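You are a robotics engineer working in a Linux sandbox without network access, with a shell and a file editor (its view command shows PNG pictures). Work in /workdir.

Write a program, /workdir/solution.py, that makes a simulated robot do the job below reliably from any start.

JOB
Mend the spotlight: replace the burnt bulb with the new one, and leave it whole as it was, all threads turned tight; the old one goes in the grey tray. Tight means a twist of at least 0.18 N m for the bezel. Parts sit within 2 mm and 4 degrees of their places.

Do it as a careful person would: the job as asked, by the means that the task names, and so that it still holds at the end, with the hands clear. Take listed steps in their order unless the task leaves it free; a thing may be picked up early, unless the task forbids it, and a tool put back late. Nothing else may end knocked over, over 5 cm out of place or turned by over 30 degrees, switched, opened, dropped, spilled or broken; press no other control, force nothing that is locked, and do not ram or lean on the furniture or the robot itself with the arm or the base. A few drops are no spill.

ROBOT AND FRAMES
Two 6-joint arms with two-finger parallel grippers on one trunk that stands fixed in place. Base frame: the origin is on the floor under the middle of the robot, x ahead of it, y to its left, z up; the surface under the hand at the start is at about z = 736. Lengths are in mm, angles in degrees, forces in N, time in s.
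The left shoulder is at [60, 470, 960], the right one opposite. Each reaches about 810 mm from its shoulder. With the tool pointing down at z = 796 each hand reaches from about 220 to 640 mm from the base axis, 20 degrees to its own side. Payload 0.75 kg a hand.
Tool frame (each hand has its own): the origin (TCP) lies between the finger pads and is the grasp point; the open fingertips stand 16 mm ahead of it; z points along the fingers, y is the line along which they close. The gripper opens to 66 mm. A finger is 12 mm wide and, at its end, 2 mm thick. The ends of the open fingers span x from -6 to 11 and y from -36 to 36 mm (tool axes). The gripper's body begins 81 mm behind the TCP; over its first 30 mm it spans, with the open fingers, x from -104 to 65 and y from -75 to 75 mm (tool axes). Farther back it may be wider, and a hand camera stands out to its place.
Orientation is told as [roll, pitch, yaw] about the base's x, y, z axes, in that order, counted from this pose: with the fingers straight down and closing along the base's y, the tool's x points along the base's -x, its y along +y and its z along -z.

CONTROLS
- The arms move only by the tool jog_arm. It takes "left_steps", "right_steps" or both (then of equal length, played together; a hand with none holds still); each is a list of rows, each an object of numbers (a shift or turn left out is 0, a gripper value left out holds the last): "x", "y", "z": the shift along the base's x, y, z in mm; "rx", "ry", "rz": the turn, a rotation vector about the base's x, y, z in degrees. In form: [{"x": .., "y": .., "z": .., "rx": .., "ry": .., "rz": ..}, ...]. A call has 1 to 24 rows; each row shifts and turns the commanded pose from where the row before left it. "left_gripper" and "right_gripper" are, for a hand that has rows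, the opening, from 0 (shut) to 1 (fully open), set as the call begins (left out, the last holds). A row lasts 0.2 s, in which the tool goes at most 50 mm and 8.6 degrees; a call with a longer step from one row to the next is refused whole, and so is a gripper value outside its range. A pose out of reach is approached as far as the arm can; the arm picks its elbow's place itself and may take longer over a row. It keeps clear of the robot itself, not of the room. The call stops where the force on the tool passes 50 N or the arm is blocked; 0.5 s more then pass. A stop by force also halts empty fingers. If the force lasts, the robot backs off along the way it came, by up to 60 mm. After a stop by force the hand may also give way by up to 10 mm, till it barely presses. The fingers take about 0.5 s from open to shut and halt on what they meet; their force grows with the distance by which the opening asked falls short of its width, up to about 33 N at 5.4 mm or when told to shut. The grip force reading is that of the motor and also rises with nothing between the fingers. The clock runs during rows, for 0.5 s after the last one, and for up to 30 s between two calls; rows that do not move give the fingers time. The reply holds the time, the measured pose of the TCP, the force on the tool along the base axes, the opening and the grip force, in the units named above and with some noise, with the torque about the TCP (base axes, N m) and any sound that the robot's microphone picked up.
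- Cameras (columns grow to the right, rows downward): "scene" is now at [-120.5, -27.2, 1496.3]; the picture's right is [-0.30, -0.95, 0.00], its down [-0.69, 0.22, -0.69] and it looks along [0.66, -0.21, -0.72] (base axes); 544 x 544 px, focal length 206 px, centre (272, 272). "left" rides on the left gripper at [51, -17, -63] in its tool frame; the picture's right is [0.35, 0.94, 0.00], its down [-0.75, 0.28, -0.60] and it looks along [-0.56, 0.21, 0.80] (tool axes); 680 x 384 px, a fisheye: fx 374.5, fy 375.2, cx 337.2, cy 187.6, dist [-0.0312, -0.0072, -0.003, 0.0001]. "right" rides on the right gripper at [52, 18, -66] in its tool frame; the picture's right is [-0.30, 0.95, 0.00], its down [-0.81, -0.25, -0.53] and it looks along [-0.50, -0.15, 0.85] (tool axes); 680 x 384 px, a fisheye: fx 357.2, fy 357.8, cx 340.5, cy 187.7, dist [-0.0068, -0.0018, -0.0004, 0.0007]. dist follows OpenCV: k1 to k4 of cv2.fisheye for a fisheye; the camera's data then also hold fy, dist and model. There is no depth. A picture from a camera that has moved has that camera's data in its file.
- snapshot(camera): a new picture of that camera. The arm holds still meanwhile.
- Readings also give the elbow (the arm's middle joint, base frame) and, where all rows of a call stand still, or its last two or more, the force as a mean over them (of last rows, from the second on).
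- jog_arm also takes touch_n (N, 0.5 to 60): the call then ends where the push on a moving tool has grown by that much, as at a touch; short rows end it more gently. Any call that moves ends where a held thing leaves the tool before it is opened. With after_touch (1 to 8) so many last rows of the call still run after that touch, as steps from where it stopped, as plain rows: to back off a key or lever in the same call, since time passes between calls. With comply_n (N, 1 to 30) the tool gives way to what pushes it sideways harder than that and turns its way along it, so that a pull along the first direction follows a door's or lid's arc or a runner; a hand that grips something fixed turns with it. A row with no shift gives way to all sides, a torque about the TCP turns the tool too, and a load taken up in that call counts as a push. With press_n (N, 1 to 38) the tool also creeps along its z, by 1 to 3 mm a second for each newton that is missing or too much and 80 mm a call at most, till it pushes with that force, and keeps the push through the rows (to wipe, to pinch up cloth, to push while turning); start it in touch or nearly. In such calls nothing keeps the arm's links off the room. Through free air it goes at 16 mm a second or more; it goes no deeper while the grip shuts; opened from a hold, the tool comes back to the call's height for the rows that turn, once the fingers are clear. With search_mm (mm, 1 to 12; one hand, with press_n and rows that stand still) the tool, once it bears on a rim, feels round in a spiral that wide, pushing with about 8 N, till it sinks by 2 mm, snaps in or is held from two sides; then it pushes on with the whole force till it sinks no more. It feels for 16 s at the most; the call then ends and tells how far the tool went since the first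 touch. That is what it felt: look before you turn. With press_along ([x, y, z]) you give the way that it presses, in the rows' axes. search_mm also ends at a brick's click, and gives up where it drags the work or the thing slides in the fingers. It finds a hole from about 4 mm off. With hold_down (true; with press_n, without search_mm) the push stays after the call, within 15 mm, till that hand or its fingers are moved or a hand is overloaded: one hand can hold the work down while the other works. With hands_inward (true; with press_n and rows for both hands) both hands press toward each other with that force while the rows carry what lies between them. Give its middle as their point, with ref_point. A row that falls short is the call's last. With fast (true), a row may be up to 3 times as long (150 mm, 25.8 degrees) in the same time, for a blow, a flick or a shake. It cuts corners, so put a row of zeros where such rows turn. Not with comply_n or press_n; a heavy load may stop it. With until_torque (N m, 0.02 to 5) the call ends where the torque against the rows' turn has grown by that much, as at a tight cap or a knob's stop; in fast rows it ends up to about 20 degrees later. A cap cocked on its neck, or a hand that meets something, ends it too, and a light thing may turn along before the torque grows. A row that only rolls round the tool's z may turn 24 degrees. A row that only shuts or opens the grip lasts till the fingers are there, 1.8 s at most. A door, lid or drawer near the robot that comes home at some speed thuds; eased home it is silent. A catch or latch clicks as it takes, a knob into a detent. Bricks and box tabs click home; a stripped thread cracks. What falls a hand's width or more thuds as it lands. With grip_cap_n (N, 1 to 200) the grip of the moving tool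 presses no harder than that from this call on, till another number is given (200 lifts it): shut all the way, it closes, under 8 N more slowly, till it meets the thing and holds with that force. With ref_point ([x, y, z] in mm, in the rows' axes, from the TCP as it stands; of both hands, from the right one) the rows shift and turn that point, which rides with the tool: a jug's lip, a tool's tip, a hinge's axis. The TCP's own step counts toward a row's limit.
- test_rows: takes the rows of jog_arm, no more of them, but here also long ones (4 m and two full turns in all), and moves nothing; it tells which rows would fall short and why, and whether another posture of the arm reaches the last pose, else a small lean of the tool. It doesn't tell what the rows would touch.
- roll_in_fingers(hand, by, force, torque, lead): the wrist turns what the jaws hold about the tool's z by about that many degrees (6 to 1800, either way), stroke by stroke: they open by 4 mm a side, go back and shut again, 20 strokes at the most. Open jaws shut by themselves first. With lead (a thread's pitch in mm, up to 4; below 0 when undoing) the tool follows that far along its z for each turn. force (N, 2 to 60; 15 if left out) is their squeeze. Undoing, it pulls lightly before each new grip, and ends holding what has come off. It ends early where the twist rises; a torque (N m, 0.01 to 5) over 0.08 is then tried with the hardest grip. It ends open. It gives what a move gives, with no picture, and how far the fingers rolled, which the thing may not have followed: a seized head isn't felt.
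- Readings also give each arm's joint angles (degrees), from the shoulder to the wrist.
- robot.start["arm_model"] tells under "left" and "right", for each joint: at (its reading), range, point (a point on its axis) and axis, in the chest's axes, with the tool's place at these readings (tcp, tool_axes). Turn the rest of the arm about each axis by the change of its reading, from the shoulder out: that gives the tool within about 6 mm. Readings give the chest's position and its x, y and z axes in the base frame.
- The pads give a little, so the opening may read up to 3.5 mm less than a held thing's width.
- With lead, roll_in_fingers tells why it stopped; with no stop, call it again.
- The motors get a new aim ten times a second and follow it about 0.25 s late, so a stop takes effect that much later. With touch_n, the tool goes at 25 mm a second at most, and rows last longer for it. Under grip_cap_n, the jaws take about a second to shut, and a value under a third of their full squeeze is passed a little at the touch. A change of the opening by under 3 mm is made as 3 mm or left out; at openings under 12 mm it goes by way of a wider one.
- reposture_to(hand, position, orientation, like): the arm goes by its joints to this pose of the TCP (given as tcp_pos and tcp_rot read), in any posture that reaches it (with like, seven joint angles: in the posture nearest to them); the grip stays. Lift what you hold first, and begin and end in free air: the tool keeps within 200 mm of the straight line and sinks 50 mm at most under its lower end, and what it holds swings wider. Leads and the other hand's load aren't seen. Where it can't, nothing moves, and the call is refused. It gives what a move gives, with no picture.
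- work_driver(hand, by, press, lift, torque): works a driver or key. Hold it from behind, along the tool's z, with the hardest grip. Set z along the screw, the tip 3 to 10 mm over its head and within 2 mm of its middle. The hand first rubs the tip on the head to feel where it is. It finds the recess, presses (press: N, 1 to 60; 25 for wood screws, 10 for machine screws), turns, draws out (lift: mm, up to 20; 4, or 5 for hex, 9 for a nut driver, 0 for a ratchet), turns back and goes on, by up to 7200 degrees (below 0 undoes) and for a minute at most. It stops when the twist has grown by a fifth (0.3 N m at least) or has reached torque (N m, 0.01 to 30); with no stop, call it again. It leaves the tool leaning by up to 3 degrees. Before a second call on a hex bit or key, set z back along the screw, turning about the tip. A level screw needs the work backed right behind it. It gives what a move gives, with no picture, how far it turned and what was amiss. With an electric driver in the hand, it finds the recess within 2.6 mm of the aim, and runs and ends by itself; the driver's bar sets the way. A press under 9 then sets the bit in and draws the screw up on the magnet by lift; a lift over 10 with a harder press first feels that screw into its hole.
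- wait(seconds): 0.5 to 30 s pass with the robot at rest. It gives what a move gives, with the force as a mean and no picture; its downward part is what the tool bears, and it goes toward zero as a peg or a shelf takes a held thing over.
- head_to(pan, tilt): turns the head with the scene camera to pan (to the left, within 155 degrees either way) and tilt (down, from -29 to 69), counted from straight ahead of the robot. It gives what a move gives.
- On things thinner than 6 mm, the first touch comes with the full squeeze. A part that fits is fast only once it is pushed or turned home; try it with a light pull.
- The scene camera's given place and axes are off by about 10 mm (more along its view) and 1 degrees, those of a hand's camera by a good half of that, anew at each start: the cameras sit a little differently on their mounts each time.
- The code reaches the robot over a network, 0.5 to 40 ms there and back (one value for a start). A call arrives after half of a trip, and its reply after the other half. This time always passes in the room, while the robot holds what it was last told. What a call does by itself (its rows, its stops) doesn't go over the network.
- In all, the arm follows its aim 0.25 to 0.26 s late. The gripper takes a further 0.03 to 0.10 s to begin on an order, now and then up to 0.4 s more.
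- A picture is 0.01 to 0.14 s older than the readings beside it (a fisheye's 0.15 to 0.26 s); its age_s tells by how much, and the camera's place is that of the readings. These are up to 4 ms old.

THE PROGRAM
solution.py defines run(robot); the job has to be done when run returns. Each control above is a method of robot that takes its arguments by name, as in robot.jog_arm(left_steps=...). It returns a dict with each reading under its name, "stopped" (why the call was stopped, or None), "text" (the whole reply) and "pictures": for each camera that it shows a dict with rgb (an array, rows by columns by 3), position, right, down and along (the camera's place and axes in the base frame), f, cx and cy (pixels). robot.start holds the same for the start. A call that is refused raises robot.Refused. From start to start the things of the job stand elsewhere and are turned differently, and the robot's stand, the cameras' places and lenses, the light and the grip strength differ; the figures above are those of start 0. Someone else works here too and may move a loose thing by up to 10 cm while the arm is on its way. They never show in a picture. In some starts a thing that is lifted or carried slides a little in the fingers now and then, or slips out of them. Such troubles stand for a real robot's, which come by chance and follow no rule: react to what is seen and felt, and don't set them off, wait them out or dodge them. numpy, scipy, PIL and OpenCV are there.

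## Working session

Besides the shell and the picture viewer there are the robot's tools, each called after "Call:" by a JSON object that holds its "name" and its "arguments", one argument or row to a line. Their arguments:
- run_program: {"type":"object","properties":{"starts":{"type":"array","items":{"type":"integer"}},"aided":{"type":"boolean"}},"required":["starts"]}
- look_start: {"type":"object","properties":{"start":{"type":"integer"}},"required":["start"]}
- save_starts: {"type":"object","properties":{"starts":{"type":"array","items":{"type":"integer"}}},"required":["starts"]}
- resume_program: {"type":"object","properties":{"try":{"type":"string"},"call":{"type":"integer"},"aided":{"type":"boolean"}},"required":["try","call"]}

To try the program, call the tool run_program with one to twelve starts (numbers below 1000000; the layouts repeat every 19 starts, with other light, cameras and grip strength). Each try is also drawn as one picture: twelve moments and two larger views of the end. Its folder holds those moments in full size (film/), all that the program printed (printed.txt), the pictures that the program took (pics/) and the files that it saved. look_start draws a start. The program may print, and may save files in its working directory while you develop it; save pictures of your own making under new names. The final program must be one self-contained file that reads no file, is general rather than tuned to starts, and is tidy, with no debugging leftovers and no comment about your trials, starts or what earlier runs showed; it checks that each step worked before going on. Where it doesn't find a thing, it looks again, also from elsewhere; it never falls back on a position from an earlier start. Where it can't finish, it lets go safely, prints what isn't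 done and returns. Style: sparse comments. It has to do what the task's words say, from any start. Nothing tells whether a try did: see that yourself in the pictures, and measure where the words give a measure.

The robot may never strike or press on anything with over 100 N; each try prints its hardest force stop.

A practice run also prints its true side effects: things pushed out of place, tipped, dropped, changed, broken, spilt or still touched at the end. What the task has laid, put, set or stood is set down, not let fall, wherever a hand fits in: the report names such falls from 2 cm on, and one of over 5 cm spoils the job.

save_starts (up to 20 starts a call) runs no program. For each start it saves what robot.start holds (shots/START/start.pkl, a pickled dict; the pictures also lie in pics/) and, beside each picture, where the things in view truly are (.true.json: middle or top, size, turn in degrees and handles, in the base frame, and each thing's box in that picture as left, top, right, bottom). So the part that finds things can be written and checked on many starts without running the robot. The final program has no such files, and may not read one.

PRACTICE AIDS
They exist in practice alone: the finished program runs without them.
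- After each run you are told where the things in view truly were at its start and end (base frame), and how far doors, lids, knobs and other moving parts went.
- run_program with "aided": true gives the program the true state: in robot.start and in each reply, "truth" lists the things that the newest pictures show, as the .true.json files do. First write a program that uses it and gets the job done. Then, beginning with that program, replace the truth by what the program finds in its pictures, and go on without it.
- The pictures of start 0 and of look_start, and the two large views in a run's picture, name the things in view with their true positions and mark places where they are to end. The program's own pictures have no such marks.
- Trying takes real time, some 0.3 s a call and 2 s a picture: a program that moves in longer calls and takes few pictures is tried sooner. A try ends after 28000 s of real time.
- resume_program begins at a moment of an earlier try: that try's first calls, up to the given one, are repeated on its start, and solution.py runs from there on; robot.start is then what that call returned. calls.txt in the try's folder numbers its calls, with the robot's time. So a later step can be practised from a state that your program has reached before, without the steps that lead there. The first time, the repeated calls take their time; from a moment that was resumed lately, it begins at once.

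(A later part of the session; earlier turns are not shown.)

Call:
{"name": "run_program", "arguments": {
  "starts": [0,1,2,3,4,5,6,7,8,9],
  "aided": true
}}

```text
start 0: the program ran to its end; ended at 104 s after 50 calls; force stops 0; side effects: none; picture: runs/016_start0/film.png
truly, at the start (base frame, mm): new bulb middle [372.0, 52.0, 750.0], turned -159.0 degrees; reflector middle [479.0, 91.0, 813.0], turned -76.0 degrees; lens middle [479.0, 91.0, 834.0], turned -76.0 degrees; bezel middle [479.0, 91.0, 811.0], turned -76.0 degrees; grey tray top [508.0, -63.0, 740.0], turned -92.0 degrees; lamp body middle [479.0, 91.0, 766.0], turned -76.0 degrees; red plug middle [332.0, 324.0, 743.0], turned -76.0 degrees; black plug middle [292.0, 319.0, 743.0], turned -76.0 degrees; white plug middle [368.0, 345.0, 743.0], turned -76.0 degrees; yellow plug middle [406.0, 361.0, 743.0], turned -76.0 degrees; blue plug middle [447.0, 359.0, 743.0], turned -76.0 degrees; lamp leaflet middle [642.0, 138.0, 860.0], turned -80.0 degrees; terminal block middle [415.0, -238.0, 754.0], turned -76.0 degrees; scrap tray middle [508.0, -63.0, 748.0], turned -92.0 degrees; terminal block middle [440.0, -277.0, 754.0], turned -58.0 degrees; terminal block middle [539.0, -192.0, 754.0], turned -98.0 degrees
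truly, at the end (base frame, mm): new bulb middle [372.0, 52.0, 750.0], turned -159.0 degrees; reflector middle [479.0, 91.0, 813.0], turned -76.0 degrees; lens middle [479.0, 91.0, 834.0], turned -76.0 degrees; bezel middle [479.0, 91.0, 811.0], turned -76.0 degrees; grey tray top [508.0, -63.0, 740.0], turned -92.0 degrees; black plug middle [292.0, 319.0, 743.0], turned -76.0 degrees; red plug middle [332.0, 324.0, 743.0], turned -76.0 degrees; white plug middle [368.0, 345.0, 743.0], turned -76.0 degrees; terminal block middle [411.0, -342.0, 754.0], turned -54.0 degrees; terminal block middle [410.0, -424.0, 754.0], turned -38.0 degrees; yellow plug middle [406.0, 361.0, 743.0], turned -76.0 degrees; blue plug middle [447.0, 359.0, 743.0], turned -76.0 degrees; terminal block middle [440.0, -277.0, 754.0], turned -58.0 degrees; terminal block middle [415.0, -238.0, 754.0], turned -76.0 degrees; terminal block middle [506.0, -301.0, 754.0], turned -73.0 degrees; terminal block middle [523.0, -371.0, 754.0], turned -87.0 degrees
cpu 1

start 1: the program ran to its end; ended at 104 s after 50 calls; force stops 0; side effects: none; picture: runs/016_start1/film.png
truly, at the start (base frame, mm): new bulb middle [561.0, -29.0, 750.0], turned -48.0 degrees; reflector middle [476.0, 52.0, 806.0], turned -82.0 degrees; bezel middle [476.0, 52.0, 804.0], turned -82.0 degrees; grey tray top [399.0, -17.0, 742.0], turned -72.0 degrees; lamp body middle [476.0, 52.0, 765.0], turned -82.0 degrees; black plug middle [314.0, 299.0, 745.0], turned -82.0 degrees; red plug middle [354.0, 299.0, 745.0], turned -82.0 degrees; scrap tray middle [399.0, -17.0, 750.0], turned -72.0 degrees; white plug middle [392.0, 316.0, 745.0], turned -82.0 degrees; yellow plug middle [431.0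, 329.0, 745.0], turned -82.0 degrees; blue plug middle [472.0, 322.0, 745.0], turned -82.0 degrees; terminal block middle [350.0, -263.0, 755.0], turned -98.0 degrees; terminal block middle [430.0, -245.0, 755.0], turned -130.0 degrees; terminal block middle [385.0, -314.0, 755.0], turned -82.0 degrees; lamp leaflet middle [687.0, 85.0, 865.0], turned -83.0 degrees; terminal block middle [482.0, -295.0, 755.0], turned -63.0 degrees
truly, at the end (base frame, mm): new bulb middle [561.0, -29.0, 750.0], turned -48.0 degrees; reflector middle [476.0, 52.0, 806.0], turned -82.0 degrees; lens middle [476.0, 52.0, 824.0], turned -82.0 degrees; bezel middle [476.0, 52.0, 804.0], turned -82.0 degrees; grey tray top [399.0, -17.0, 742.0], turned -72.0 degrees; terminal block middle [366.0, -442.0, 755.0], turned -46.0 degrees; terminal block middle [391.0, -361.0, 755.0], turned -82.0 degrees; terminal block middle [385.0, -314.0, 755.0], turned -82.0 degrees; black plug middle [314.0, 299.0, 745.0], turned -82.0 degrees; terminal block middle [426.0, -396.0, 755.0], turned -79.0 degrees; red plug middle [354.0, 299.0, 745.0], turned -82.0 degrees; terminal block middle [350.0, -263.0, 755.0], turned -98.0 degrees; white plug middle [392.0, 316.0, 745.0], turned -82.0 degrees; yellow plug middle [431.0, 329.0, 745.0], turned -82.0 degrees; terminal block middle [430.0, -245.0, 755.0], turned -130.0 degrees; terminal block middle [499.0, -374.0, 755.0], turned -54.0 degrees
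cpu 1

start 2: the program ran to its end; ended at 105 s after 50 calls; force stops 0; side effects: none; picture: runs/016_start2/film.png
truly, at the start (base frame, mm): new bulb middle [372.0, 289.0, 749.0], turned -130.0 degrees; reflector middle [482.0, 199.0, 813.0], turned -75.0 degrees; lens middle [482.0, 199.0, 832.0], turned -75.0 degrees; bezel middle [482.0, 199.0, 811.0], turned 108.0 degrees; grey tray top [436.0, 34.0, 740.0], turned -99.0 degrees; scrap tray middle [436.0, 34.0, 748.0], turned -99.0 degrees; terminal block middle [408.0, -111.0, 753.0], turned -50.0 degrees; terminal block middle [478.0, -116.0, 753.0], turned -117.0 degrees; lamp body middle [482.0, 199.0, 766.0], turned -75.0 degrees; terminal block middle [435.0, -176.0, 753.0], turned -75.0 degrees; terminal block middle [538.0, -146.0, 753.0], turned -55.0 degrees; terminal block middle [424.0, -225.0, 753.0], turned -69.0 degrees; red plug middle [332.0, 430.0, 743.0], turned -75.0 degrees; white plug middle [368.0, 451.0, 743.0], turned -75.0 degrees; black plug middle [292.0, 425.0, 743.0], turned -75.0 degrees; yellow plug middle [405.0, 468.0, 743.0], turned -75.0 degrees
truly, at the end (base frame, mm): new bulb middle [372.0, 289.0, 749.0], turned -130.0 degrees; reflector middle [482.0, 199.0, 813.0], turned -75.0 degrees; lens middle [482.0, 199.0, 832.0], turned -75.0 degrees; bezel middle [482.0, 199.0, 811.0], turned 108.0 degrees; grey tray top [436.0, 34.0, 740.0], turned -99.0 degrees; black plug middle [292.0, 425.0, 743.0], turned -75.0 degrees; red plug middle [332.0, 430.0, 743.0], turned -75.0 degrees; white plug middle [368.0, 451.0, 743.0], turned -75.0 degrees; yellow plug middle [405.0, 468.0, 743.0], turned -75.0 degrees; terminal block middle [427.0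, -279.0, 753.0], turned -129.0 degrees; blue plug middle [446.0, 467.0, 743.0], turned -75.0 degrees; terminal block middle [424.0, -225.0, 753.0], turned -69.0 degrees; terminal block middle [435.0, -176.0, 753.0], turned -75.0 degrees; lamp body middle [482.0, 199.0, 766.0], turned -75.0 degrees; terminal base middle [534.0, -459.0, 786.0], turned -75.0 degrees; terminal block middle [515.0, -224.0, 753.0], turned -67.0 degrees
cpu 1

start 3: the program ran to its end; ended at 103 s after 50 calls; force stops 0; side effects: none; picture: runs/016_start3/film.png
truly, at the start (base frame, mm): new bulb middle [410.0, 137.0, 758.0], turned 175.0 degrees; reflector middle [472.0, -68.0, 818.0], turned -83.0 degrees; bezel middle [472.0, -68.0, 815.0], turned -83.0 degrees; grey tray top [432.0, -193.0, 749.0], turned -94.0 degrees; red plug middle [355.0, 181.0, 753.0], turned -83.0 degrees; black plug middle [314.0, 181.0, 753.0], turned -83.0 degrees; white plug middle [393.0, 197.0, 753.0], turned -83.0 degrees; yellow plug middle [432.0, 209.0, 753.0], turned -83.0 degrees; blue plug middle [473.0, 202.0, 753.0], turned -83.0 degrees; lamp body middle [472.0, -68.0, 773.0], turned -83.0 degrees; scrap tray middle [432.0, -193.0, 757.0], turned -94.0 degrees; lamp leaflet middle [657.0, -26.0, 873.0], turned -82.0 degrees; terminal block middle [465.0, -335.0, 762.0], turned -117.0 degrees; terminal block middle [403.0, -403.0, 762.0], turned -59.0 degrees; terminal block middle [348.0, -433.0, 762.0], turned -110.0 degrees; terminal block middle [473.0, -416.0, 762.0], turned -65.0 degrees
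truly, at the end (base frame, mm): new bulb middle [410.0, 137.0, 758.0], turned 175.0 degrees; reflector middle [472.0, -68.0, 818.0], turned -83.0 degrees; lens middle [472.0, -68.0, 836.0], turned -83.0 degrees; bezel middle [472.0, -68.0, 815.0], turned -83.0 degrees; grey tray top [432.0, -193.0, 749.0], turned -94.0 degrees; terminal block middle [348.0, -433.0, 762.0], turned -110.0 degrees; terminal block middle [403.0, -403.0, 762.0], turned -59.0 degrees; terminal block middle [380.0, -480.0, 762.0], turned -83.0 degrees; terminal block middle [465.0, -335.0, 762.0], turned -117.0 degrees; terminal block middle [473.0, -416.0, 762.0], turned -65.0 degrees; terminal block middle [359.0, -567.0, 762.0], turned -55.0 degrees; terminal block middle [478.0, -472.0, 762.0], turned -88.0 degrees; black plug middle [314.0, 181.0, 753.0], turned -83.0 degrees; white plug middle [393.0, 197.0, 753.0], turned -83.0 degrees; red plug middle [355.0, 181.0, 753.0], turned -83.0 degrees; yellow plug middle [432.0, 209.0, 753.0], turned -83.0 degrees
cpu 1

start 4: the program ran to its end; ended at 103 s after 50 calls; force stops 0; side effects: none; picture: runs/016_start4/film.png
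truly, at the start (base frame, mm): new bulb middle [318.0, -128.0, 757.0], turned -94.0 degrees; reflector middle [460.0, -106.0, 816.0], turned -101.0 degrees; lens middle [460.0, -106.0, 834.0], turned -101.0 degrees; bezel middle [460.0, -106.0, 815.0], turned 127.0 degrees; grey tray top [339.0, -221.0, 748.0], turned -107.0 degrees; black plug middle [385.0, 179.0, 752.0], turned -101.0 degrees; red plug middle [424.0, 167.0, 752.0], turned -101.0 degrees; white plug middle [465.0, 171.0, 752.0], turned -101.0 degrees; lamp body middle [460.0, -106.0, 772.0], turned -101.0 degrees; yellow plug middle [506.0, 171.0, 752.0], turned -101.0 degrees; scrap tray middle [339.0, -221.0, 757.0], turned -107.0 degrees; terminal block middle [282.0, -375.0, 764.0], turned -102.0 degrees; blue plug middle [543.0, 151.0, 752.0], turned -101.0 degrees; terminal block middle [315.0, -430.0, 764.0], turned -73.0 degrees; terminal block middle [388.0, -442.0, 764.0], turned -88.0 degrees; terminal block middle [232.0, -401.0, 764.0], turned -138.0 degrees
truly, at the end (base frame, mm): new bulb middle [318.0, -128.0, 757.0], turned -94.0 degrees; reflector middle [460.0, -106.0, 816.0], turned -101.0 degrees; lens middle [460.0, -106.0, 834.0], turned -101.0 degrees; bezel middle [460.0, -106.0, 815.0], turned 127.0 degrees; grey tray top [339.0, -221.0, 748.0], turned -107.0 degrees; terminal block middle [282.0, -375.0, 764.0], turned -102.0 degrees; terminal block middle [315.0, -430.0, 764.0], turned -73.0 degrees; terminal block middle [232.0, -401.0, 764.0], turned -138.0 degrees; terminal block middle [388.0, -442.0, 764.0], turned -88.0 degrees; terminal block middle [212.0, -467.0, 764.0], turned -70.0 degrees; terminal block middle [300.0, -508.0, 764.0], turned -79.0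 degrees; terminal block middle [430.0, -487.0, 764.0], turned -104.0 degrees; terminal block middle [328.0, -553.0, 764.0], turned -100.0 degrees; terminal block middle [220.0, -538.0, 764.0], turned -116.0 degrees; scrap tray middle [339.0, -221.0, 757.0], turned -107.0 degrees; terminal block middle [453.0, -544.0, 764.0], turned -101.0 degrees
cpu 1

start 5: the program ran to its end; ended at 105 s after 50 calls; force stops 0; side effects: none; picture: runs/016_start5/film.png
truly, at the start (base frame, mm): new bulb middle [443.0, -165.0, 747.0], turned 81.0 degrees; bezel middle [478.0, -83.0, 801.0], turned -98.0 degrees; grey tray top [363.0, -167.0, 740.0], turned -94.0 degrees; black plug middle [391.0, 199.0, 743.0], turned -98.0 degrees; red plug middle [430.0, 188.0, 743.0], turned -98.0 degrees; lamp body middle [478.0, -83.0, 762.0], turned -98.0 degrees; white plug middle [471.0, 194.0, 743.0], turned -98.0 degrees; yellow plug middle [512.0, 195.0, 743.0], turned -98.0 degrees; blue plug middle [550.0, 178.0, 743.0], turned -98.0 degrees; scrap tray middle [363.0, -167.0, 748.0], turned -94.0 degrees; terminal block middle [307.0, -356.0, 754.0], turned -110.0 degrees; lamp leaflet middle [656.0, -84.0, 860.0], turned -95.0 degrees; terminal block middle [393.0, -362.0, 754.0], turned -86.0 degrees; terminal block middle [251.0, -382.0, 754.0], turned -91.0 degrees; terminal block middle [266.0, -437.0, 754.0], turned -72.0 degrees; terminal block middle [383.0, -428.0, 754.0], turned -95.0 degrees
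truly, at the end (base frame, mm): new bulb middle [443.0, -165.0, 747.0], turned 81.0 degrees; reflector middle [478.0, -83.0, 803.0], turned -98.0 degrees; lens middle [478.0, -83.0, 820.0], turned -98.0 degrees; bezel middle [478.0, -83.0, 801.0], turned -98.0 degrees; grey tray top [363.0, -167.0, 740.0], turned -94.0 degrees; terminal block middle [307.0, -356.0, 754.0], turned -110.0 degrees; terminal block middle [251.0, -382.0, 754.0], turned -91.0 degrees; terminal block middle [266.0, -437.0, 754.0], turned -72.0 degrees; terminal block middle [393.0, -362.0, 754.0], turned -86.0 degrees; terminal block middle [383.0, -428.0, 754.0], turned -95.0 degrees; terminal block middle [360.0, -467.0, 754.0], turned -98.0 degrees; terminal block middle [225.0, -486.0, 754.0], turned -111.0 degrees; terminal block middle [358.0, -528.0, 754.0], turned -110.0 degrees; terminal block middle [439.0, -475.0, 754.0], turned -147.0 degrees; terminal block middle [484.0, -465.0, 754.0], turned -142.0 degrees; black plug middle [391.0, 199.0, 743.0], turned -98.0 degrees
cpu 1

start 6: the program ran to its end; ended at 102 s after 50 calls; force stops 0; side effects: none; picture: runs/016_start6/film.png
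truly, at the start (base frame, mm): new bulb middle [394.0, 144.0, 754.0], turned -43.0 degrees; reflector middle [447.0, 14.0, 816.0], turned -79.0 degrees; lens middle [447.0, 14.0, 835.0], turned -79.0 degrees; bezel middle [447.0, 14.0, 815.0], turned 150.0 degrees; grey tray top [415.0, -114.0, 745.0], turned -92.0 degrees; scrap tray middle [415.0, -114.0, 754.0], turned -92.0 degrees; terminal block middle [366.0, -311.0, 759.0], turned -79.0 degrees; lamp body middle [447.0, 14.0, 770.0], turned -79.0 degrees; red plug middle [313.0, 254.0, 749.0], turned -79.0 degrees; black plug middle [273.0, 252.0, 749.0], turned -79.0 degrees; terminal block middle [360.0, -355.0, 759.0], turned -73.0 degrees; white plug middle [350.0, 274.0, 749.0], turned -79.0 degrees; yellow plug middle [388.0, 288.0, 749.0], turned -79.0 degrees; terminal block middle [504.0, -289.0, 759.0], turned -48.0 degrees; blue plug middle [429.0, 284.0, 749.0], turned -79.0 degrees; terminal block middle [384.0, -403.0, 759.0], turned -79.0 degrees
truly, at the end (base frame, mm): new bulb middle [394.0, 144.0, 754.0], turned -43.0 degrees; reflector middle [447.0, 14.0, 816.0], turned -79.0 degrees; lens middle [447.0, 14.0, 835.0], turned -79.0 degrees; bezel middle [447.0, 14.0, 815.0], turned 150.0 degrees; grey tray top [415.0, -114.0, 745.0], turned -92.0 degrees; terminal block middle [360.0, -355.0, 759.0], turned -73.0 degrees; terminal block middle [384.0, -403.0, 759.0], turned -79.0 degrees; terminal block middle [366.0, -311.0, 759.0], turned -79.0 degrees; terminal block middle [391.0, -469.0, 759.0], turned -76.0 degrees; terminal block middle [444.0, -390.0, 759.0], turned -88.0 degrees; white plug middle [350.0, 274.0, 749.0], turned -79.0 degrees; red plug middle [313.0, 254.0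, 749.0], turned -79.0 degrees; yellow plug middle [388.0, 288.0, 749.0], turned -79.0 degrees; black plug middle [273.0, 252.0, 749.0], turned -79.0 degrees; terminal block middle [459.0, -459.0, 759.0], turned -37.0 degrees; blue plug middle [429.0, 284.0, 749.0], turned -79.0 degrees
cpu 1

start 7: the program ran to its end; ended at 104 s after 50 calls; force stops 0; side effects: none; picture: runs/016_start7/film.png
truly, at the start (base frame, mm): new bulb middle [381.0, 63.0, 752.0], turned 32.0 degrees; reflector middle [487.0, 110.0, 814.0], turned -77.0 degrees; lens middle [487.0, 110.0, 834.0], turned -77.0 degrees; bezel middle [487.0, 110.0, 812.0], turned -77.0 degrees; grey tray top [476.0, -32.0, 744.0], turned -85.0 degrees; terminal block middle [404.0, -186.0, 757.0], turned -121.0 degrees; scrap tray middle [476.0, -32.0, 752.0], turned -85.0 degrees; red plug middle [344.0, 345.0, 747.0], turned -77.0 degrees; black plug middle [304.0, 341.0, 747.0], turned -77.0 degrees; white plug middle [381.0, 366.0, 747.0], turned -77.0 degrees; terminal block middle [486.0, -163.0, 757.0], turned -97.0 degrees; yellow plug middle [418.0, 382.0, 747.0], turned -77.0 degrees; lamp body middle [487.0, 110.0, 768.0], turned -77.0 degrees; blue plug middle [460.0, 379.0, 747.0], turned -77.0 degrees; terminal block middle [443.0, -260.0, 757.0], turned -59.0 degrees; terminal block middle [522.0, -241.0, 757.0], turned -102.0 degrees
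truly, at the end (base frame, mm): new bulb middle [381.0, 63.0, 752.0], turned 32.0 degrees; reflector middle [487.0, 110.0, 814.0], turned -77.0 degrees; lens middle [487.0, 110.0, 834.0], turned -77.0 degrees; bezel middle [487.0, 110.0, 812.0], turned -77.0 degrees; grey tray top [476.0, -32.0, 744.0], turned -85.0 degrees; black plug middle [304.0, 341.0, 747.0], turned -77.0 degrees; red plug middle [344.0, 345.0, 747.0], turned -77.0 degrees; terminal block middle [391.0, -374.0, 757.0], turned -41.0 degrees; white plug middle [381.0, 366.0, 747.0], turned -77.0 degrees; yellow plug middle [418.0, 382.0, 747.0], turned -77.0 degrees; blue plug middle [460.0, 379.0, 747.0], turned -77.0 degrees; terminal block middle [459.0, -311.0, 757.0], turned -25.0 degrees; terminal block middle [443.0, -260.0, 757.0], turned -59.0 degrees; terminal block middle [404.0, -186.0, 757.0], turned -121.0 degrees; terminal block middle [534.0, -293.0, 757.0], turned -74.0 degrees; terminal block middle [522.0, -241.0, 757.0], turned -102.0 degrees
cpu 1

start 8: the program ran to its end; ended at 104 s after 50 calls; force stops 0; side effects: none; picture: runs/016_start8/film.png
truly, at the start (base frame, mm): new bulb middle [539.0, 157.0, 750.0], turned -142.0 degrees; reflector middle [471.0, 45.0, 809.0], turned -91.0 degrees; lens middle [471.0, 45.0, 828.0], turned -91.0 degrees; bezel middle [471.0, 45.0, 809.0], turned -66.0 degrees; grey tray top [381.0, -10.0, 742.0], turned -92.0 degrees; red plug middle [391.0, 307.0, 745.0], turned -91.0 degrees; white plug middle [431.0, 319.0, 745.0], turned -91.0 degrees; yellow plug middle [471.0, 325.0, 745.0], turned -91.0 degrees; black plug middle [351.0, 313.0, 745.0], turned -91.0 degrees; blue plug middle [511.0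, 312.0, 745.0], turned -91.0 degrees; lamp body middle [471.0, 45.0, 765.0], turned -91.0 degrees; terminal block middle [355.0, -220.0, 755.0], turned -120.0 degrees; scrap tray middle [381.0, -10.0, 751.0], turned -92.0 degrees; terminal block middle [464.0, -232.0, 755.0], turned -133.0 degrees; terminal block middle [339.0, -312.0, 755.0], turned -103.0 degrees; terminal block middle [458.0, -285.0, 755.0], turned -76.0 degrees
truly, at the end (base frame, mm): new bulb middle [539.0, 157.0, 750.0], turned -142.0 degrees; reflector middle [471.0, 45.0, 809.0], turned -91.0 degrees; lens middle [471.0, 45.0, 828.0], turned -91.0 degrees; bezel middle [471.0, 45.0, 809.0], turned -66.0 degrees; grey tray top [381.0, -10.0, 742.0], turned -92.0 degrees; terminal block middle [269.0, -340.0, 755.0], turned -100.0 degrees; terminal block middle [338.0, -409.0, 755.0], turned -61.0 degrees; terminal block middle [339.0, -312.0, 755.0], turned -103.0 degrees; black plug middle [351.0, 313.0, 745.0], turned -91.0 degrees; terminal block middle [414.0, -373.0, 755.0], turned -79.0 degrees; terminal block middle [410.0, -415.0, 755.0], turned -81.0 degrees; red plug middle [391.0, 307.0, 745.0], turned -91.0 degrees; terminal block middle [456.0, -331.0, 755.0], turned -94.0 degrees; white plug middle [431.0, 319.0, 745.0], turned -91.0 degrees; terminal block middle [355.0, -220.0, 755.0], turned -120.0 degrees; terminal block middle [458.0, -285.0, 755.0], turned -76.0 degrees
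cpu 1

start 9: the program ran to its end; ended at 104 s after 50 calls; force stops 0; side effects: none; picture: runs/016_start9/film.png
truly, at the start (base frame, mm): new bulb middle [568.0, 10.0, 754.0], turned -129.0 degrees; reflector middle [470.0, -120.0, 810.0], turned -99.0 degrees; lens middle [470.0, -120.0, 828.0], turned -99.0 degrees; bezel middle [470.0, -120.0, 808.0], turned -99.0 degrees; grey tray top [351.0, -234.0, 747.0], turned -97.0 degrees; black plug middle [386.0, 163.0, 750.0], turned -99.0 degrees; red plug middle [425.0, 151.0, 750.0], turned -99.0 degrees; lamp body middle [470.0, -120.0, 769.0], turned -99.0 degrees; white plug middle [466.0, 157.0, 750.0], turned -99.0 degrees; yellow plug middle [507.0, 158.0, 750.0], turned -99.0 degrees; blue plug middle [545.0, 139.0, 750.0], turned -99.0 degrees; scrap tray middle [351.0, -234.0, 756.0], turned -97.0 degrees; lamp leaflet middle [684.0, -137.0, 868.0], turned -98.0 degrees; terminal block middle [307.0, -393.0, 760.0], turned -51.0 degrees; terminal block middle [376.0, -386.0, 760.0], turned -47.0 degrees; terminal block middle [234.0, -432.0, 760.0], turned -131.0 degrees
truly, at the end (base frame, mm): new bulb middle [568.0, 10.0, 754.0], turned -129.0 degrees; reflector middle [470.0, -120.0, 810.0], turned -99.0 degrees; lens middle [470.0, -120.0, 828.0], turned -99.0 degrees; bezel middle [470.0, -120.0, 808.0], turned -99.0 degrees; grey tray top [351.0, -234.0, 747.0], turned -97.0 degrees; terminal block middle [307.0, -393.0, 760.0], turned -51.0 degrees; terminal block middle [376.0, -386.0, 760.0], turned -47.0 degrees; terminal block middle [324.0, -449.0, 760.0], turned -101.0 degrees; terminal block middle [234.0, -432.0, 760.0], turned -131.0 degrees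; terminal block middle [342.0, -499.0, 760.0], turned -99.0 degrees; terminal block middle [213.0, -485.0, 760.0], turned -130.0 degrees; terminal block middle [296.0, -544.0, 760.0], turned -91.0 degrees; scrap tray middle [351.0, -234.0, 756.0], turned -97.0 degrees; terminal block middle [228.0, -554.0, 760.0], turned -95.0 degrees; terminal block middle [452.0, -511.0, 760.0], turned -49.0 degrees; terminal block middle [384.0, -578.0, 760.0], turned -90.0 degrees
cpu 1
```

Call:
{"name": "run_program", "arguments": {
  "starts": [10,11,12,13,14,15,16,17,18],
  "aided": true
}}

```text
start 10: the program ran to its end; ended at 104 s after 50 calls; force stops 0; side effects: none; picture: runs/017_start10/film.png
truly, at the start (base frame, mm): new bulb middle [447.0, 103.0, 751.0], turned -137.0 degrees; reflector middle [517.0, 84.0, 806.0], turned -89.0 degrees; lens middle [517.0, 84.0, 824.0], turned -89.0 degrees; bezel middle [517.0, 84.0, 804.0], turned -89.0 degrees; grey tray top [418.0, -22.0, 744.0], turned -108.0 degrees; scrap tray middle [418.0, -22.0, 752.0], turned -108.0 degrees; terminal block middle [418.0, -187.0, 758.0], turned -75.0 degrees; terminal block middle [358.0, -255.0, 758.0], turned -101.0 degrees; terminal block middle [486.0, -210.0, 758.0], turned -85.0 degrees; lamp body middle [517.0, 84.0, 766.0], turned -89.0 degrees; terminal block middle [502.0, -263.0, 758.0], turned -61.0 degrees; terminal block middle [448.0, -304.0, 758.0], turned -95.0 degrees; terminal block middle [390.0, -344.0, 758.0], turned -71.0 degrees; terminal block middle [540.0, -290.0, 758.0], turned -56.0 degrees; black plug middle [385.0, 348.0, 747.0], turned -89.0 degrees; red plug middle [425.0, 343.0, 747.0], turned -89.0 degrees
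truly, at the end (base frame, mm): new bulb middle [447.0, 103.0, 751.0], turned -137.0 degrees; reflector middle [517.0, 84.0, 806.0], turned -89.0 degrees; lens middle [517.0, 84.0, 824.0], turned -89.0 degrees; bezel middle [517.0, 84.0, 804.0], turned -89.0 degrees; grey tray top [418.0, -22.0, 744.0], turned -108.0 degrees; terminal block middle [385.0, -404.0, 758.0], turned -76.0 degrees; terminal block middle [390.0, -344.0, 758.0], turned -71.0 degrees; black plug middle [385.0, 348.0, 747.0], turned -89.0 degrees; terminal block middle [358.0, -255.0, 758.0], turned -101.0 degrees; red plug middle [425.0, 343.0, 747.0], turned -89.0 degrees; terminal block middle [448.0, -304.0, 758.0], turned -95.0 degrees; white plug middle [465.0, 356.0, 747.0], turned -89.0 degrees; terminal block middle [510.0, -396.0, 758.0], turned -115.0 degrees; terminal base middle [414.0, -568.0, 790.0], turned -89.0 degrees; yellow plug middle [505.0, 364.0, 747.0], turned -89.0 degrees; terminal block middle [418.0, -187.0, 758.0], turned -75.0 degrees
cpu 1

start 11: the program ran to its end; ended at 105 s after 50 calls; force stops 0; side effects: none; picture: runs/017_start11/film.png
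truly, at the start (base frame, mm): new bulb middle [488.0, 61.0, 758.0], turned 27.0 degrees; bezel middle [499.0, -94.0, 812.0], turned 101.0 degrees; grey tray top [406.0, -217.0, 750.0], turned -117.0 degrees; scrap tray middle [406.0, -217.0, 758.0], turned -117.0 degrees; terminal block middle [336.0, -337.0, 765.0], turned -59.0 degrees; terminal block middle [455.0, -379.0, 765.0], turned -94.0 degrees; lamp body middle [499.0, -94.0, 772.0], turned -96.0 degrees; terminal block middle [397.0, -407.0, 765.0], turned -116.0 degrees; terminal block middle [288.0, -416.0, 765.0], turned -118.0 degrees; black plug middle [402.0, 184.0, 753.0], turned -96.0 degrees; red plug middle [441.0, 175.0, 753.0], turned -96.0 degrees; terminal block middle [516.0, -450.0, 765.0], turned -100.0 degrees; terminal block middle [410.0, -485.0, 765.0], turned -84.0 degrees; white plug middle [482.0, 183.0, 753.0], turned -96.0 degrees; terminal block middle [318.0, -492.0, 765.0], turned -127.0 degrees; yellow plug middle [523.0, 185.0, 753.0], turned -96.0 degrees
truly, at the end (base frame, mm): new bulb middle [488.0, 61.0, 758.0], turned 27.0 degrees; reflector middle [499.0, -94.0, 813.0], turned -96.0 degrees; lens middle [499.0, -94.0, 831.0], turned -96.0 degrees; bezel middle [499.0, -94.0, 812.0], turned 101.0 degrees; grey tray top [406.0, -217.0, 750.0], turned -117.0 degrees; terminal block middle [288.0, -416.0, 765.0], turned -118.0 degrees; terminal block middle [336.0, -337.0, 765.0], turned -59.0 degrees; terminal block middle [397.0, -407.0, 765.0], turned -116.0 degrees; terminal block middle [318.0, -492.0, 765.0], turned -127.0 degrees; terminal block middle [410.0, -485.0, 765.0], turned -84.0 degrees; terminal block middle [455.0, -379.0, 765.0], turned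 -94.0 degrees; terminal block middle [255.0, -522.0, 765.0], turned -98.0 degrees; scrap tray middle [406.0, -217.0, 758.0], turned -117.0 degrees; terminal block middle [409.0, -558.0, 765.0], turned -89.0 degrees; terminal block middle [516.0, -450.0, 765.0], turned -100.0 degrees; black plug middle [402.0, 184.0, 753.0], turned -96.0 degrees
cpu 1

start 12: the program ran to its end; ended at 104 s after 50 calls; force stops 0; side effects: none; picture: runs/017_start12/film.png
truly, at the start (base frame, mm): reflector middle [474.0, -40.0, 802.0], turned -90.0 degrees; lens middle [474.0, -40.0, 820.0], turned -90.0 degrees; bezel middle [474.0, -41.0, 800.0], turned -90.0 degrees; grey tray top [380.0, -152.0, 736.0], turned -95.0 degrees; scrap tray middle [380.0, -152.0, 745.0], turned -95.0 degrees; terminal block middle [313.0, -319.0, 749.0], turned -124.0 degrees; terminal block middle [435.0, -322.0, 749.0], turned -78.0 degrees; black plug middle [346.0, 225.0, 739.0], turned -90.0 degrees; red plug middle [386.0, 220.0, 739.0], turned -90.0 degrees; terminal block middle [445.0, -391.0, 749.0], turned -97.0 degrees; lamp body middle [474.0, -41.0, 759.0], turned -90.0 degrees; terminal block middle [377.0, -421.0, 749.0], turned -87.0 degrees; white plug middle [426.0, 232.0, 739.0], turned -90.0 degrees; terminal block middle [298.0, -439.0, 749.0], turned -89.0 degrees; yellow plug middle [466.0, 239.0, 739.0], turned -90.0 degrees; terminal block middle [352.0, -485.0, 749.0], turned -100.0 degrees
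truly, at the end (base frame, mm): reflector middle [474.0, -40.0, 802.0], turned -90.0 degrees; lens middle [474.0, -40.0, 820.0], turned -90.0 degrees; bezel middle [474.0, -41.0, 800.0], turned -90.0 degrees; grey tray top [380.0, -152.0, 736.0], turned -95.0 degrees; terminal block middle [313.0, -319.0, 749.0], turned -124.0 degrees; terminal block middle [298.0, -439.0, 749.0], turned -89.0 degrees; terminal block middle [377.0, -421.0, 749.0], turned -87.0 degrees; terminal block middle [277.0, -487.0, 749.0], turned -55.0 degrees; terminal block middle [352.0, -485.0, 749.0], turned -100.0 degrees; terminal block middle [435.0, -322.0, 749.0], turned -78.0 degrees; terminal block middle [445.0, -391.0, 749.0], turned -97.0 degrees; terminal block middle [399.0, -525.0, 749.0], turned -46.0 degrees; black plug middle [346.0, 225.0, 739.0], turned -90.0 degrees; red plug middle [386.0, 220.0, 739.0], turned -90.0 degrees; white plug middle [426.0, 232.0, 739.0], turned -90.0 degrees; terminal block middle [470.0, -522.0, 749.0], turned -63.0 degrees
cpu 1

start 13: the program ran to its end; ended at 104 s after 50 calls; force stops 0; side effects: none; picture: runs/017_start13/film.png
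truly, at the start (base frame, mm): new bulb middle [492.0, 75.0, 743.0], turned 101.0 degrees; reflector middle [478.0, -47.0, 799.0], turned -81.0 degrees; lens middle [478.0, -47.0, 817.0], turned -81.0 degrees; bezel middle [478.0, -47.0, 797.0], turned -81.0 degrees; grey tray top [461.0, -172.0, 736.0], turned -64.0 degrees; scrap tray middle [461.0, -172.0, 745.0], turned -64.0 degrees; terminal block middle [489.0, -343.0, 748.0], turned -119.0 degrees; terminal block middle [388.0, -369.0, 748.0], turned -81.0 degrees; terminal block middle [462.0, -406.0, 748.0], turned -87.0 degrees; terminal block middle [395.0, -416.0, 748.0], turned -81.0 degrees; lamp body middle [478.0, -47.0, 758.0], turned -81.0 degrees; terminal block middle [509.0, -437.0, 748.0], turned -62.0 degrees; terminal block middle [430.0, -472.0, 748.0], turned -86.0 degrees; black plug middle [311.0, 196.0, 739.0], turned -81.0 degrees; red plug middle [351.0, 197.0, 739.0], turned -81.0 degrees; terminal block middle [620.0, -427.0, 748.0], turned -119.0 degrees
truly, at the end (base frame, mm): new bulb middle [492.0, 75.0, 743.0], turned 101.0 degrees; reflector middle [478.0, -47.0, 799.0], turned -81.0 degrees; lens middle [478.0, -47.0, 817.0], turned -81.0 degrees; bezel middle [478.0, -47.0, 797.0], turned -81.0 degrees; grey tray top [461.0, -172.0, 736.0], turned -64.0 degrees; terminal block middle [388.0, -369.0, 748.0], turned -81.0 degrees; terminal block middle [395.0, -416.0, 748.0], turned -81.0 degrees; terminal block middle [430.0, -472.0, 748.0], turned -86.0 degrees; terminal block middle [462.0, -406.0, 748.0], turned -87.0 degrees; terminal block middle [489.0, -343.0, 748.0], turned -119.0 degrees; black plug middle [311.0, 196.0, 739.0], turned -81.0 degrees; white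 plug middle [388.0, 215.0, 739.0], turned -81.0 degrees; terminal block middle [397.0, -557.0, 748.0], turned -53.0 degrees; red plug middle [351.0, 197.0, 739.0], turned -81.0 degrees; yellow plug middle [427.0, 229.0, 739.0], turned -81.0 degrees; terminal block middle [509.0, -437.0, 748.0], turned -62.0 degrees
cpu 1

start 14: the program ran to its end; ended at 103 s after 50 calls; force stops 0; side effects: none; picture: runs/017_start14/film.png
truly, at the start (base frame, mm): new bulb middle [486.0, 194.0, 746.0], turned 11.0 degrees; reflector middle [446.0, 73.0, 809.0], turned -92.0 degrees; lens middle [446.0, 73.0, 829.0], turned -92.0 degrees; bezel middle [446.0, 73.0, 807.0], turned -92.0 degrees; grey tray top [345.0, 186.0, 736.0], turned 177.0 degrees; terminal block middle [308.0, -183.0, 749.0], turned -110.0 degrees; lamp body middle [446.0, 73.0, 762.0], turned -92.0 degrees; terminal block middle [395.0, -206.0, 749.0], turned -74.0 degrees; white plug middle [409.0, 348.0, 740.0], turned -92.0 degrees; red plug middle [368.0, 337.0, 740.0], turned -92.0 degrees; terminal block middle [304.0, -239.0, 749.0], turned -59.0 degrees; yellow plug middle [449.0, 353.0, 740.0], turned -92.0 degrees; black plug middle [328.0, 343.0, 740.0], turned -92.0 degrees; blue plug middle [488.0, 340.0, 740.0], turned -92.0 degrees; terminal block middle [395.0, -273.0, 749.0], turned -62.0 degrees; scrap tray middle [345.0, 186.0, 745.0], turned 177.0 degrees
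truly, at the end (base frame, mm): new bulb middle [486.0, 194.0, 746.0], turned 11.0 degrees; reflector middle [446.0, 73.0, 809.0], turned -92.0 degrees; lens middle [446.0, 73.0, 829.0], turned -92.0 degrees; bezel middle [446.0, 73.0, 807.0], turned -92.0 degrees; grey tray top [345.0, 186.0, 736.0], turned 177.0 degrees; terminal block middle [261.0, -363.0, 749.0], turned -118.0 degrees; terminal block middle [291.0, -320.0, 749.0], turned -92.0 degrees; terminal block middle [356.0, -325.0, 749.0], turned -82.0 degrees; terminal block middle [386.0, -387.0, 749.0], turned -71.0 degrees; black plug middle [328.0, 343.0, 740.0], turned -92.0 degrees; red plug middle [368.0, 337.0, 740.0], turned -92.0 degrees; white plug middle [409.0, 348.0, 740.0], turned -92.0 degrees; terminal block middle [304.0, -239.0, 749.0], turned -59.0 degrees; terminal block middle [395.0, -273.0, 749.0], turned -62.0 degrees; terminal block middle [454.0, -420.0, 749.0], turned -97.0 degrees; yellow plug middle [449.0, 353.0, 740.0], turned -92.0 degrees
cpu 1

start 15: the program ran to its end; ended at 102 s after 50 calls; force stops 0; side effects: none; picture: runs/017_start15/film.png
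truly, at the start (base frame, mm): new bulb middle [330.0, 134.0, 754.0], turned 134.0 degrees; reflector middle [462.0, 50.0, 812.0], turned -79.0 degrees; lens middle [462.0, 50.0, 830.0], turned -79.0 degrees; bezel middle [462.0, 50.0, 810.0], turned -79.0 degrees; grey tray top [442.0, -74.0, 745.0], turned -84.0 degrees; scrap tray middle [442.0, -74.0, 753.0], turned -84.0 degrees; lamp body middle [462.0, 50.0, 769.0], turned -79.0 degrees; terminal block middle [404.0, -254.0, 760.0], turned -80.0 degrees; terminal block middle [501.0, -263.0, 760.0], turned -113.0 degrees; terminal block middle [394.0, -321.0, 760.0], turned -79.0 degrees; terminal block middle [457.0, -302.0, 760.0], turned -74.0 degrees; black plug middle [285.0, 286.0, 749.0], turned -79.0 degrees; red plug middle [325.0, 289.0, 749.0], turned -79.0 degrees; terminal block middle [496.0, -347.0, 760.0], turned -63.0 degrees; terminal block middle [429.0, -376.0, 760.0], turned -87.0 degrees; white plug middle [362.0, 309.0, 749.0], turned -79.0 degrees
truly, at the end (base frame, mm): new bulb middle [330.0, 134.0, 754.0], turned 134.0 degrees; reflector middle [462.0, 50.0, 812.0], turned -79.0 degrees; lens middle [462.0, 50.0, 830.0], turned -79.0 degrees; bezel middle [462.0, 50.0, 810.0], turned -79.0 degrees; grey tray top [442.0, -74.0, 745.0], turned -84.0 degrees; terminal block middle [394.0, -321.0, 760.0], turned -79.0 degrees; terminal block middle [383.0, -455.0, 760.0], turned -31.0 degrees; white plug middle [362.0, 309.0, 749.0], turned -79.0 degrees; red plug middle [325.0, 289.0, 749.0], turned -79.0 degrees; black plug middle [285.0, 286.0, 749.0], turned -79.0 degrees; terminal block middle [429.0, -376.0, 760.0], turned -87.0 degrees; yellow plug middle [399.0, 323.0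, 749.0], turned -79.0 degrees; terminal block middle [404.0, -254.0, 760.0], turned -80.0 degrees; blue plug middle [441.0, 320.0, 749.0], turned -79.0 degrees; terminal block middle [457.0, -302.0, 760.0], turned -74.0 degrees; terminal block middle [482.0, -425.0, 760.0], turned -91.0 degrees
cpu 1

start 16: the program ran to its end; ended at 104 s after 50 calls; force stops 0; side effects: none; picture: runs/017_start16/film.png
truly, at the start (base frame, mm): new bulb middle [381.0, 80.0, 756.0], turned -139.0 degrees; reflector middle [467.0, 129.0, 813.0], turned -80.0 degrees; lens middle [467.0, 129.0, 831.0], turned -80.0 degrees; bezel middle [467.0, 129.0, 811.0], turned -80.0 degrees; grey tray top [480.0, -5.0, 748.0], turned -68.0 degrees; terminal block middle [380.0, -157.0, 761.0], turned -103.0 degrees; scrap tray middle [480.0, -5.0, 756.0], turned -68.0 degrees; terminal block middle [451.0, -205.0, 761.0], turned -90.0 degrees; terminal block middle [390.0, -241.0, 761.0], turned -80.0 degrees; terminal block middle [416.0, -284.0, 761.0], turned -90.0 degrees; terminal block middle [523.0, -210.0, 761.0], turned -81.0 degrees; lamp body middle [467.0, 129.0, 771.0], turned -80.0 degrees; terminal block middle [477.0, -274.0, 761.0], turned -80.0 degrees; terminal block middle [376.0, -337.0, 761.0], turned -95.0 degrees; terminal block middle [436.0, -344.0, 761.0], turned -56.0 degrees; black plug middle [296.0, 369.0, 751.0], turned -80.0 degrees
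truly, at the end (base frame, mm): new bulb middle [381.0, 80.0, 756.0], turned -139.0 degrees; reflector middle [467.0, 129.0, 813.0], turned -80.0 degrees; lens middle [467.0, 129.0, 831.0], turned -80.0 degrees; bezel middle [467.0, 129.0, 811.0], turned -80.0 degrees; grey tray top [480.0, -5.0, 748.0], turned -68.0 degrees; black plug middle [296.0, 369.0, 751.0], turned -80.0 degrees; terminal block middle [376.0, -337.0, 761.0], turned -95.0 degrees; red plug middle [336.0, 371.0, 751.0], turned -80.0 degrees; white plug middle [374.0, 389.0, 751.0], turned -80.0 degrees; yellow plug middle [412.0, 403.0, 751.0], turned -80.0 degrees; terminal block middle [436.0, -344.0, 761.0], turned -56.0 degrees; terminal block middle [416.0, -284.0, 761.0], turned -90.0 degrees; terminal block middle [390.0, -241.0, 761.0], turned -80.0 degrees; blue plug middle [453.0, 398.0, 751.0], turned -80.0 degrees; terminal block middle [477.0, -274.0, 761.0], turned -80.0 degrees; terminal base middle [467.0, -531.0, 801.0], turned -80.0 degrees
cpu 1

start 17: the program ran to its end; ended at 104 s after 50 calls; force stops 0; side effects: none; picture: runs/017_start17/film.png
truly, at the start (base frame, mm): new bulb middle [358.0, 57.0, 742.0], turned 113.0 degrees; reflector middle [438.0, 110.0, 798.0], turned -87.0 degrees; lens middle [438.0, 110.0, 815.0], turned -87.0 degrees; bezel middle [438.0, 110.0, 796.0], turned -87.0 degrees; grey tray top [486.0, 7.0, 735.0], turned -78.0 degrees; terminal block middle [380.0, -162.0, 749.0], turned -100.0 degrees; terminal block middle [284.0, -207.0, 749.0], turned -82.0 degrees; terminal block middle [430.0, -217.0, 749.0], turned -68.0 degrees; terminal block middle [369.0, -251.0, 749.0], turned -136.0 degrees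; scrap tray middle [486.0, 7.0, 744.0], turned -78.0 degrees; lamp body middle [438.0, 110.0, 757.0], turned -87.0 degrees; terminal block middle [318.0, -295.0, 749.0], turned -87.0 degrees; terminal block middle [375.0, -314.0, 749.0], turned -55.0 degrees; terminal block middle [508.0, -271.0, 749.0], turned -39.0 degrees; terminal block middle [466.0, -310.0, 749.0], turned -114.0 degrees; red plug middle [338.0, 366.0, 738.0], turned -87.0 degrees
truly, at the end (base frame, mm): new bulb middle [358.0, 57.0, 742.0], turned 113.0 degrees; reflector middle [438.0, 110.0, 798.0], turned -87.0 degrees; lens middle [438.0, 110.0, 815.0], turned -87.0 degrees; bezel middle [438.0, 110.0, 796.0], turned -87.0 degrees; grey tray top [486.0, 7.0, 735.0], turned -78.0 degrees; terminal block middle [298.0, -372.0, 749.0], turned -77.0 degrees; black plug middle [298.0, 369.0, 738.0], turned -87.0 degrees; terminal block middle [318.0, -295.0, 749.0], turned -87.0 degrees; red plug middle [338.0, 366.0, 738.0], turned -87.0 degrees; terminal block middle [375.0, -314.0, 749.0], turned -55.0 degrees; terminal block middle [416.0, -377.0, 749.0], turned -111.0 degrees; white plug middle [378.0, 380.0, 738.0], turned -87.0 degrees; terminal block middle [369.0, -251.0, 749.0], turned -136.0 degrees; yellow plug middle [417.0, 389.0, 738.0], turned -87.0 degrees; terminal block middle [466.0, -310.0, 749.0], turned -114.0 degrees; terminal base middle [355.0, -545.0, 784.0], turned -87.0 degrees
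cpu 1

start 18: the program ran to its end; ended at 104 s after 50 calls; force stops 0; side effects: none; picture: runs/017_start18/film.png
truly, at the start (base frame, mm): new bulb middle [457.0, -259.0, 752.0], turned -61.0 degrees; reflector middle [460.0, -151.0, 815.0], turned -100.0 degrees; lens middle [460.0, -151.0, 835.0], turned -100.0 degrees; bezel middle [460.0, -151.0, 813.0], turned -100.0 degrees; grey tray top [379.0, -29.0, 743.0], turned 168.0 degrees; scrap tray middle [379.0, -29.0, 751.0], turned 168.0 degrees; terminal block middle [384.0, -382.0, 757.0], turned -127.0 degrees; black plug middle [380.0, 132.0, 746.0], turned -100.0 degrees; red plug middle [419.0, 121.0, 746.0], turned -100.0 degrees; terminal block middle [345.0, -447.0, 757.0], turned -43.0 degrees; terminal block middle [237.0, -434.0, 757.0], turned -102.0 degrees; white plug middle [460.0, 126.0, 746.0], turned -100.0 degrees; terminal block middle [343.0, -503.0, 757.0], turned -111.0 degrees; lamp body middle [460.0, -151.0, 769.0], turned -100.0 degrees; terminal block middle [267.0, -502.0, 757.0], turned -109.0 degrees; terminal block middle [207.0, -473.0, 757.0], turned -105.0 degrees
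truly, at the end (base frame, mm): new bulb middle [457.0, -259.0, 752.0], turned -61.0 degrees; reflector middle [460.0, -151.0, 815.0], turned -100.0 degrees; lens middle [460.0, -151.0, 835.0], turned -100.0 degrees; bezel middle [460.0, -151.0, 813.0], turned -100.0 degrees; grey tray top [379.0, -29.0, 743.0], turned 168.0 degrees; terminal block middle [384.0, -382.0, 757.0], turned -127.0 degrees; terminal block middle [345.0, -447.0, 757.0], turned -43.0 degrees; terminal block middle [237.0, -434.0, 757.0], turned -102.0 degrees; terminal block middle [267.0, -502.0, 757.0], turned -109.0 degrees; terminal block middle [343.0, -503.0, 757.0], turned -111.0 degrees; terminal block middle [207.0, -473.0, 757.0], turned -105.0 degrees; terminal block middle [430.0, -500.0, 757.0], turned -134.0 degrees; terminal block middle [219.0, -571.0, 757.0], turned -65.0 degrees; terminal block middle [450.0, -576.0, 757.0], turned -125.0 degrees; terminal block middle [344.0, -639.0, 757.0], turned -86.0 degrees; lamp body middle [460.0, -151.0, 769.0], turned -100.0 degrees
cpu 1
```

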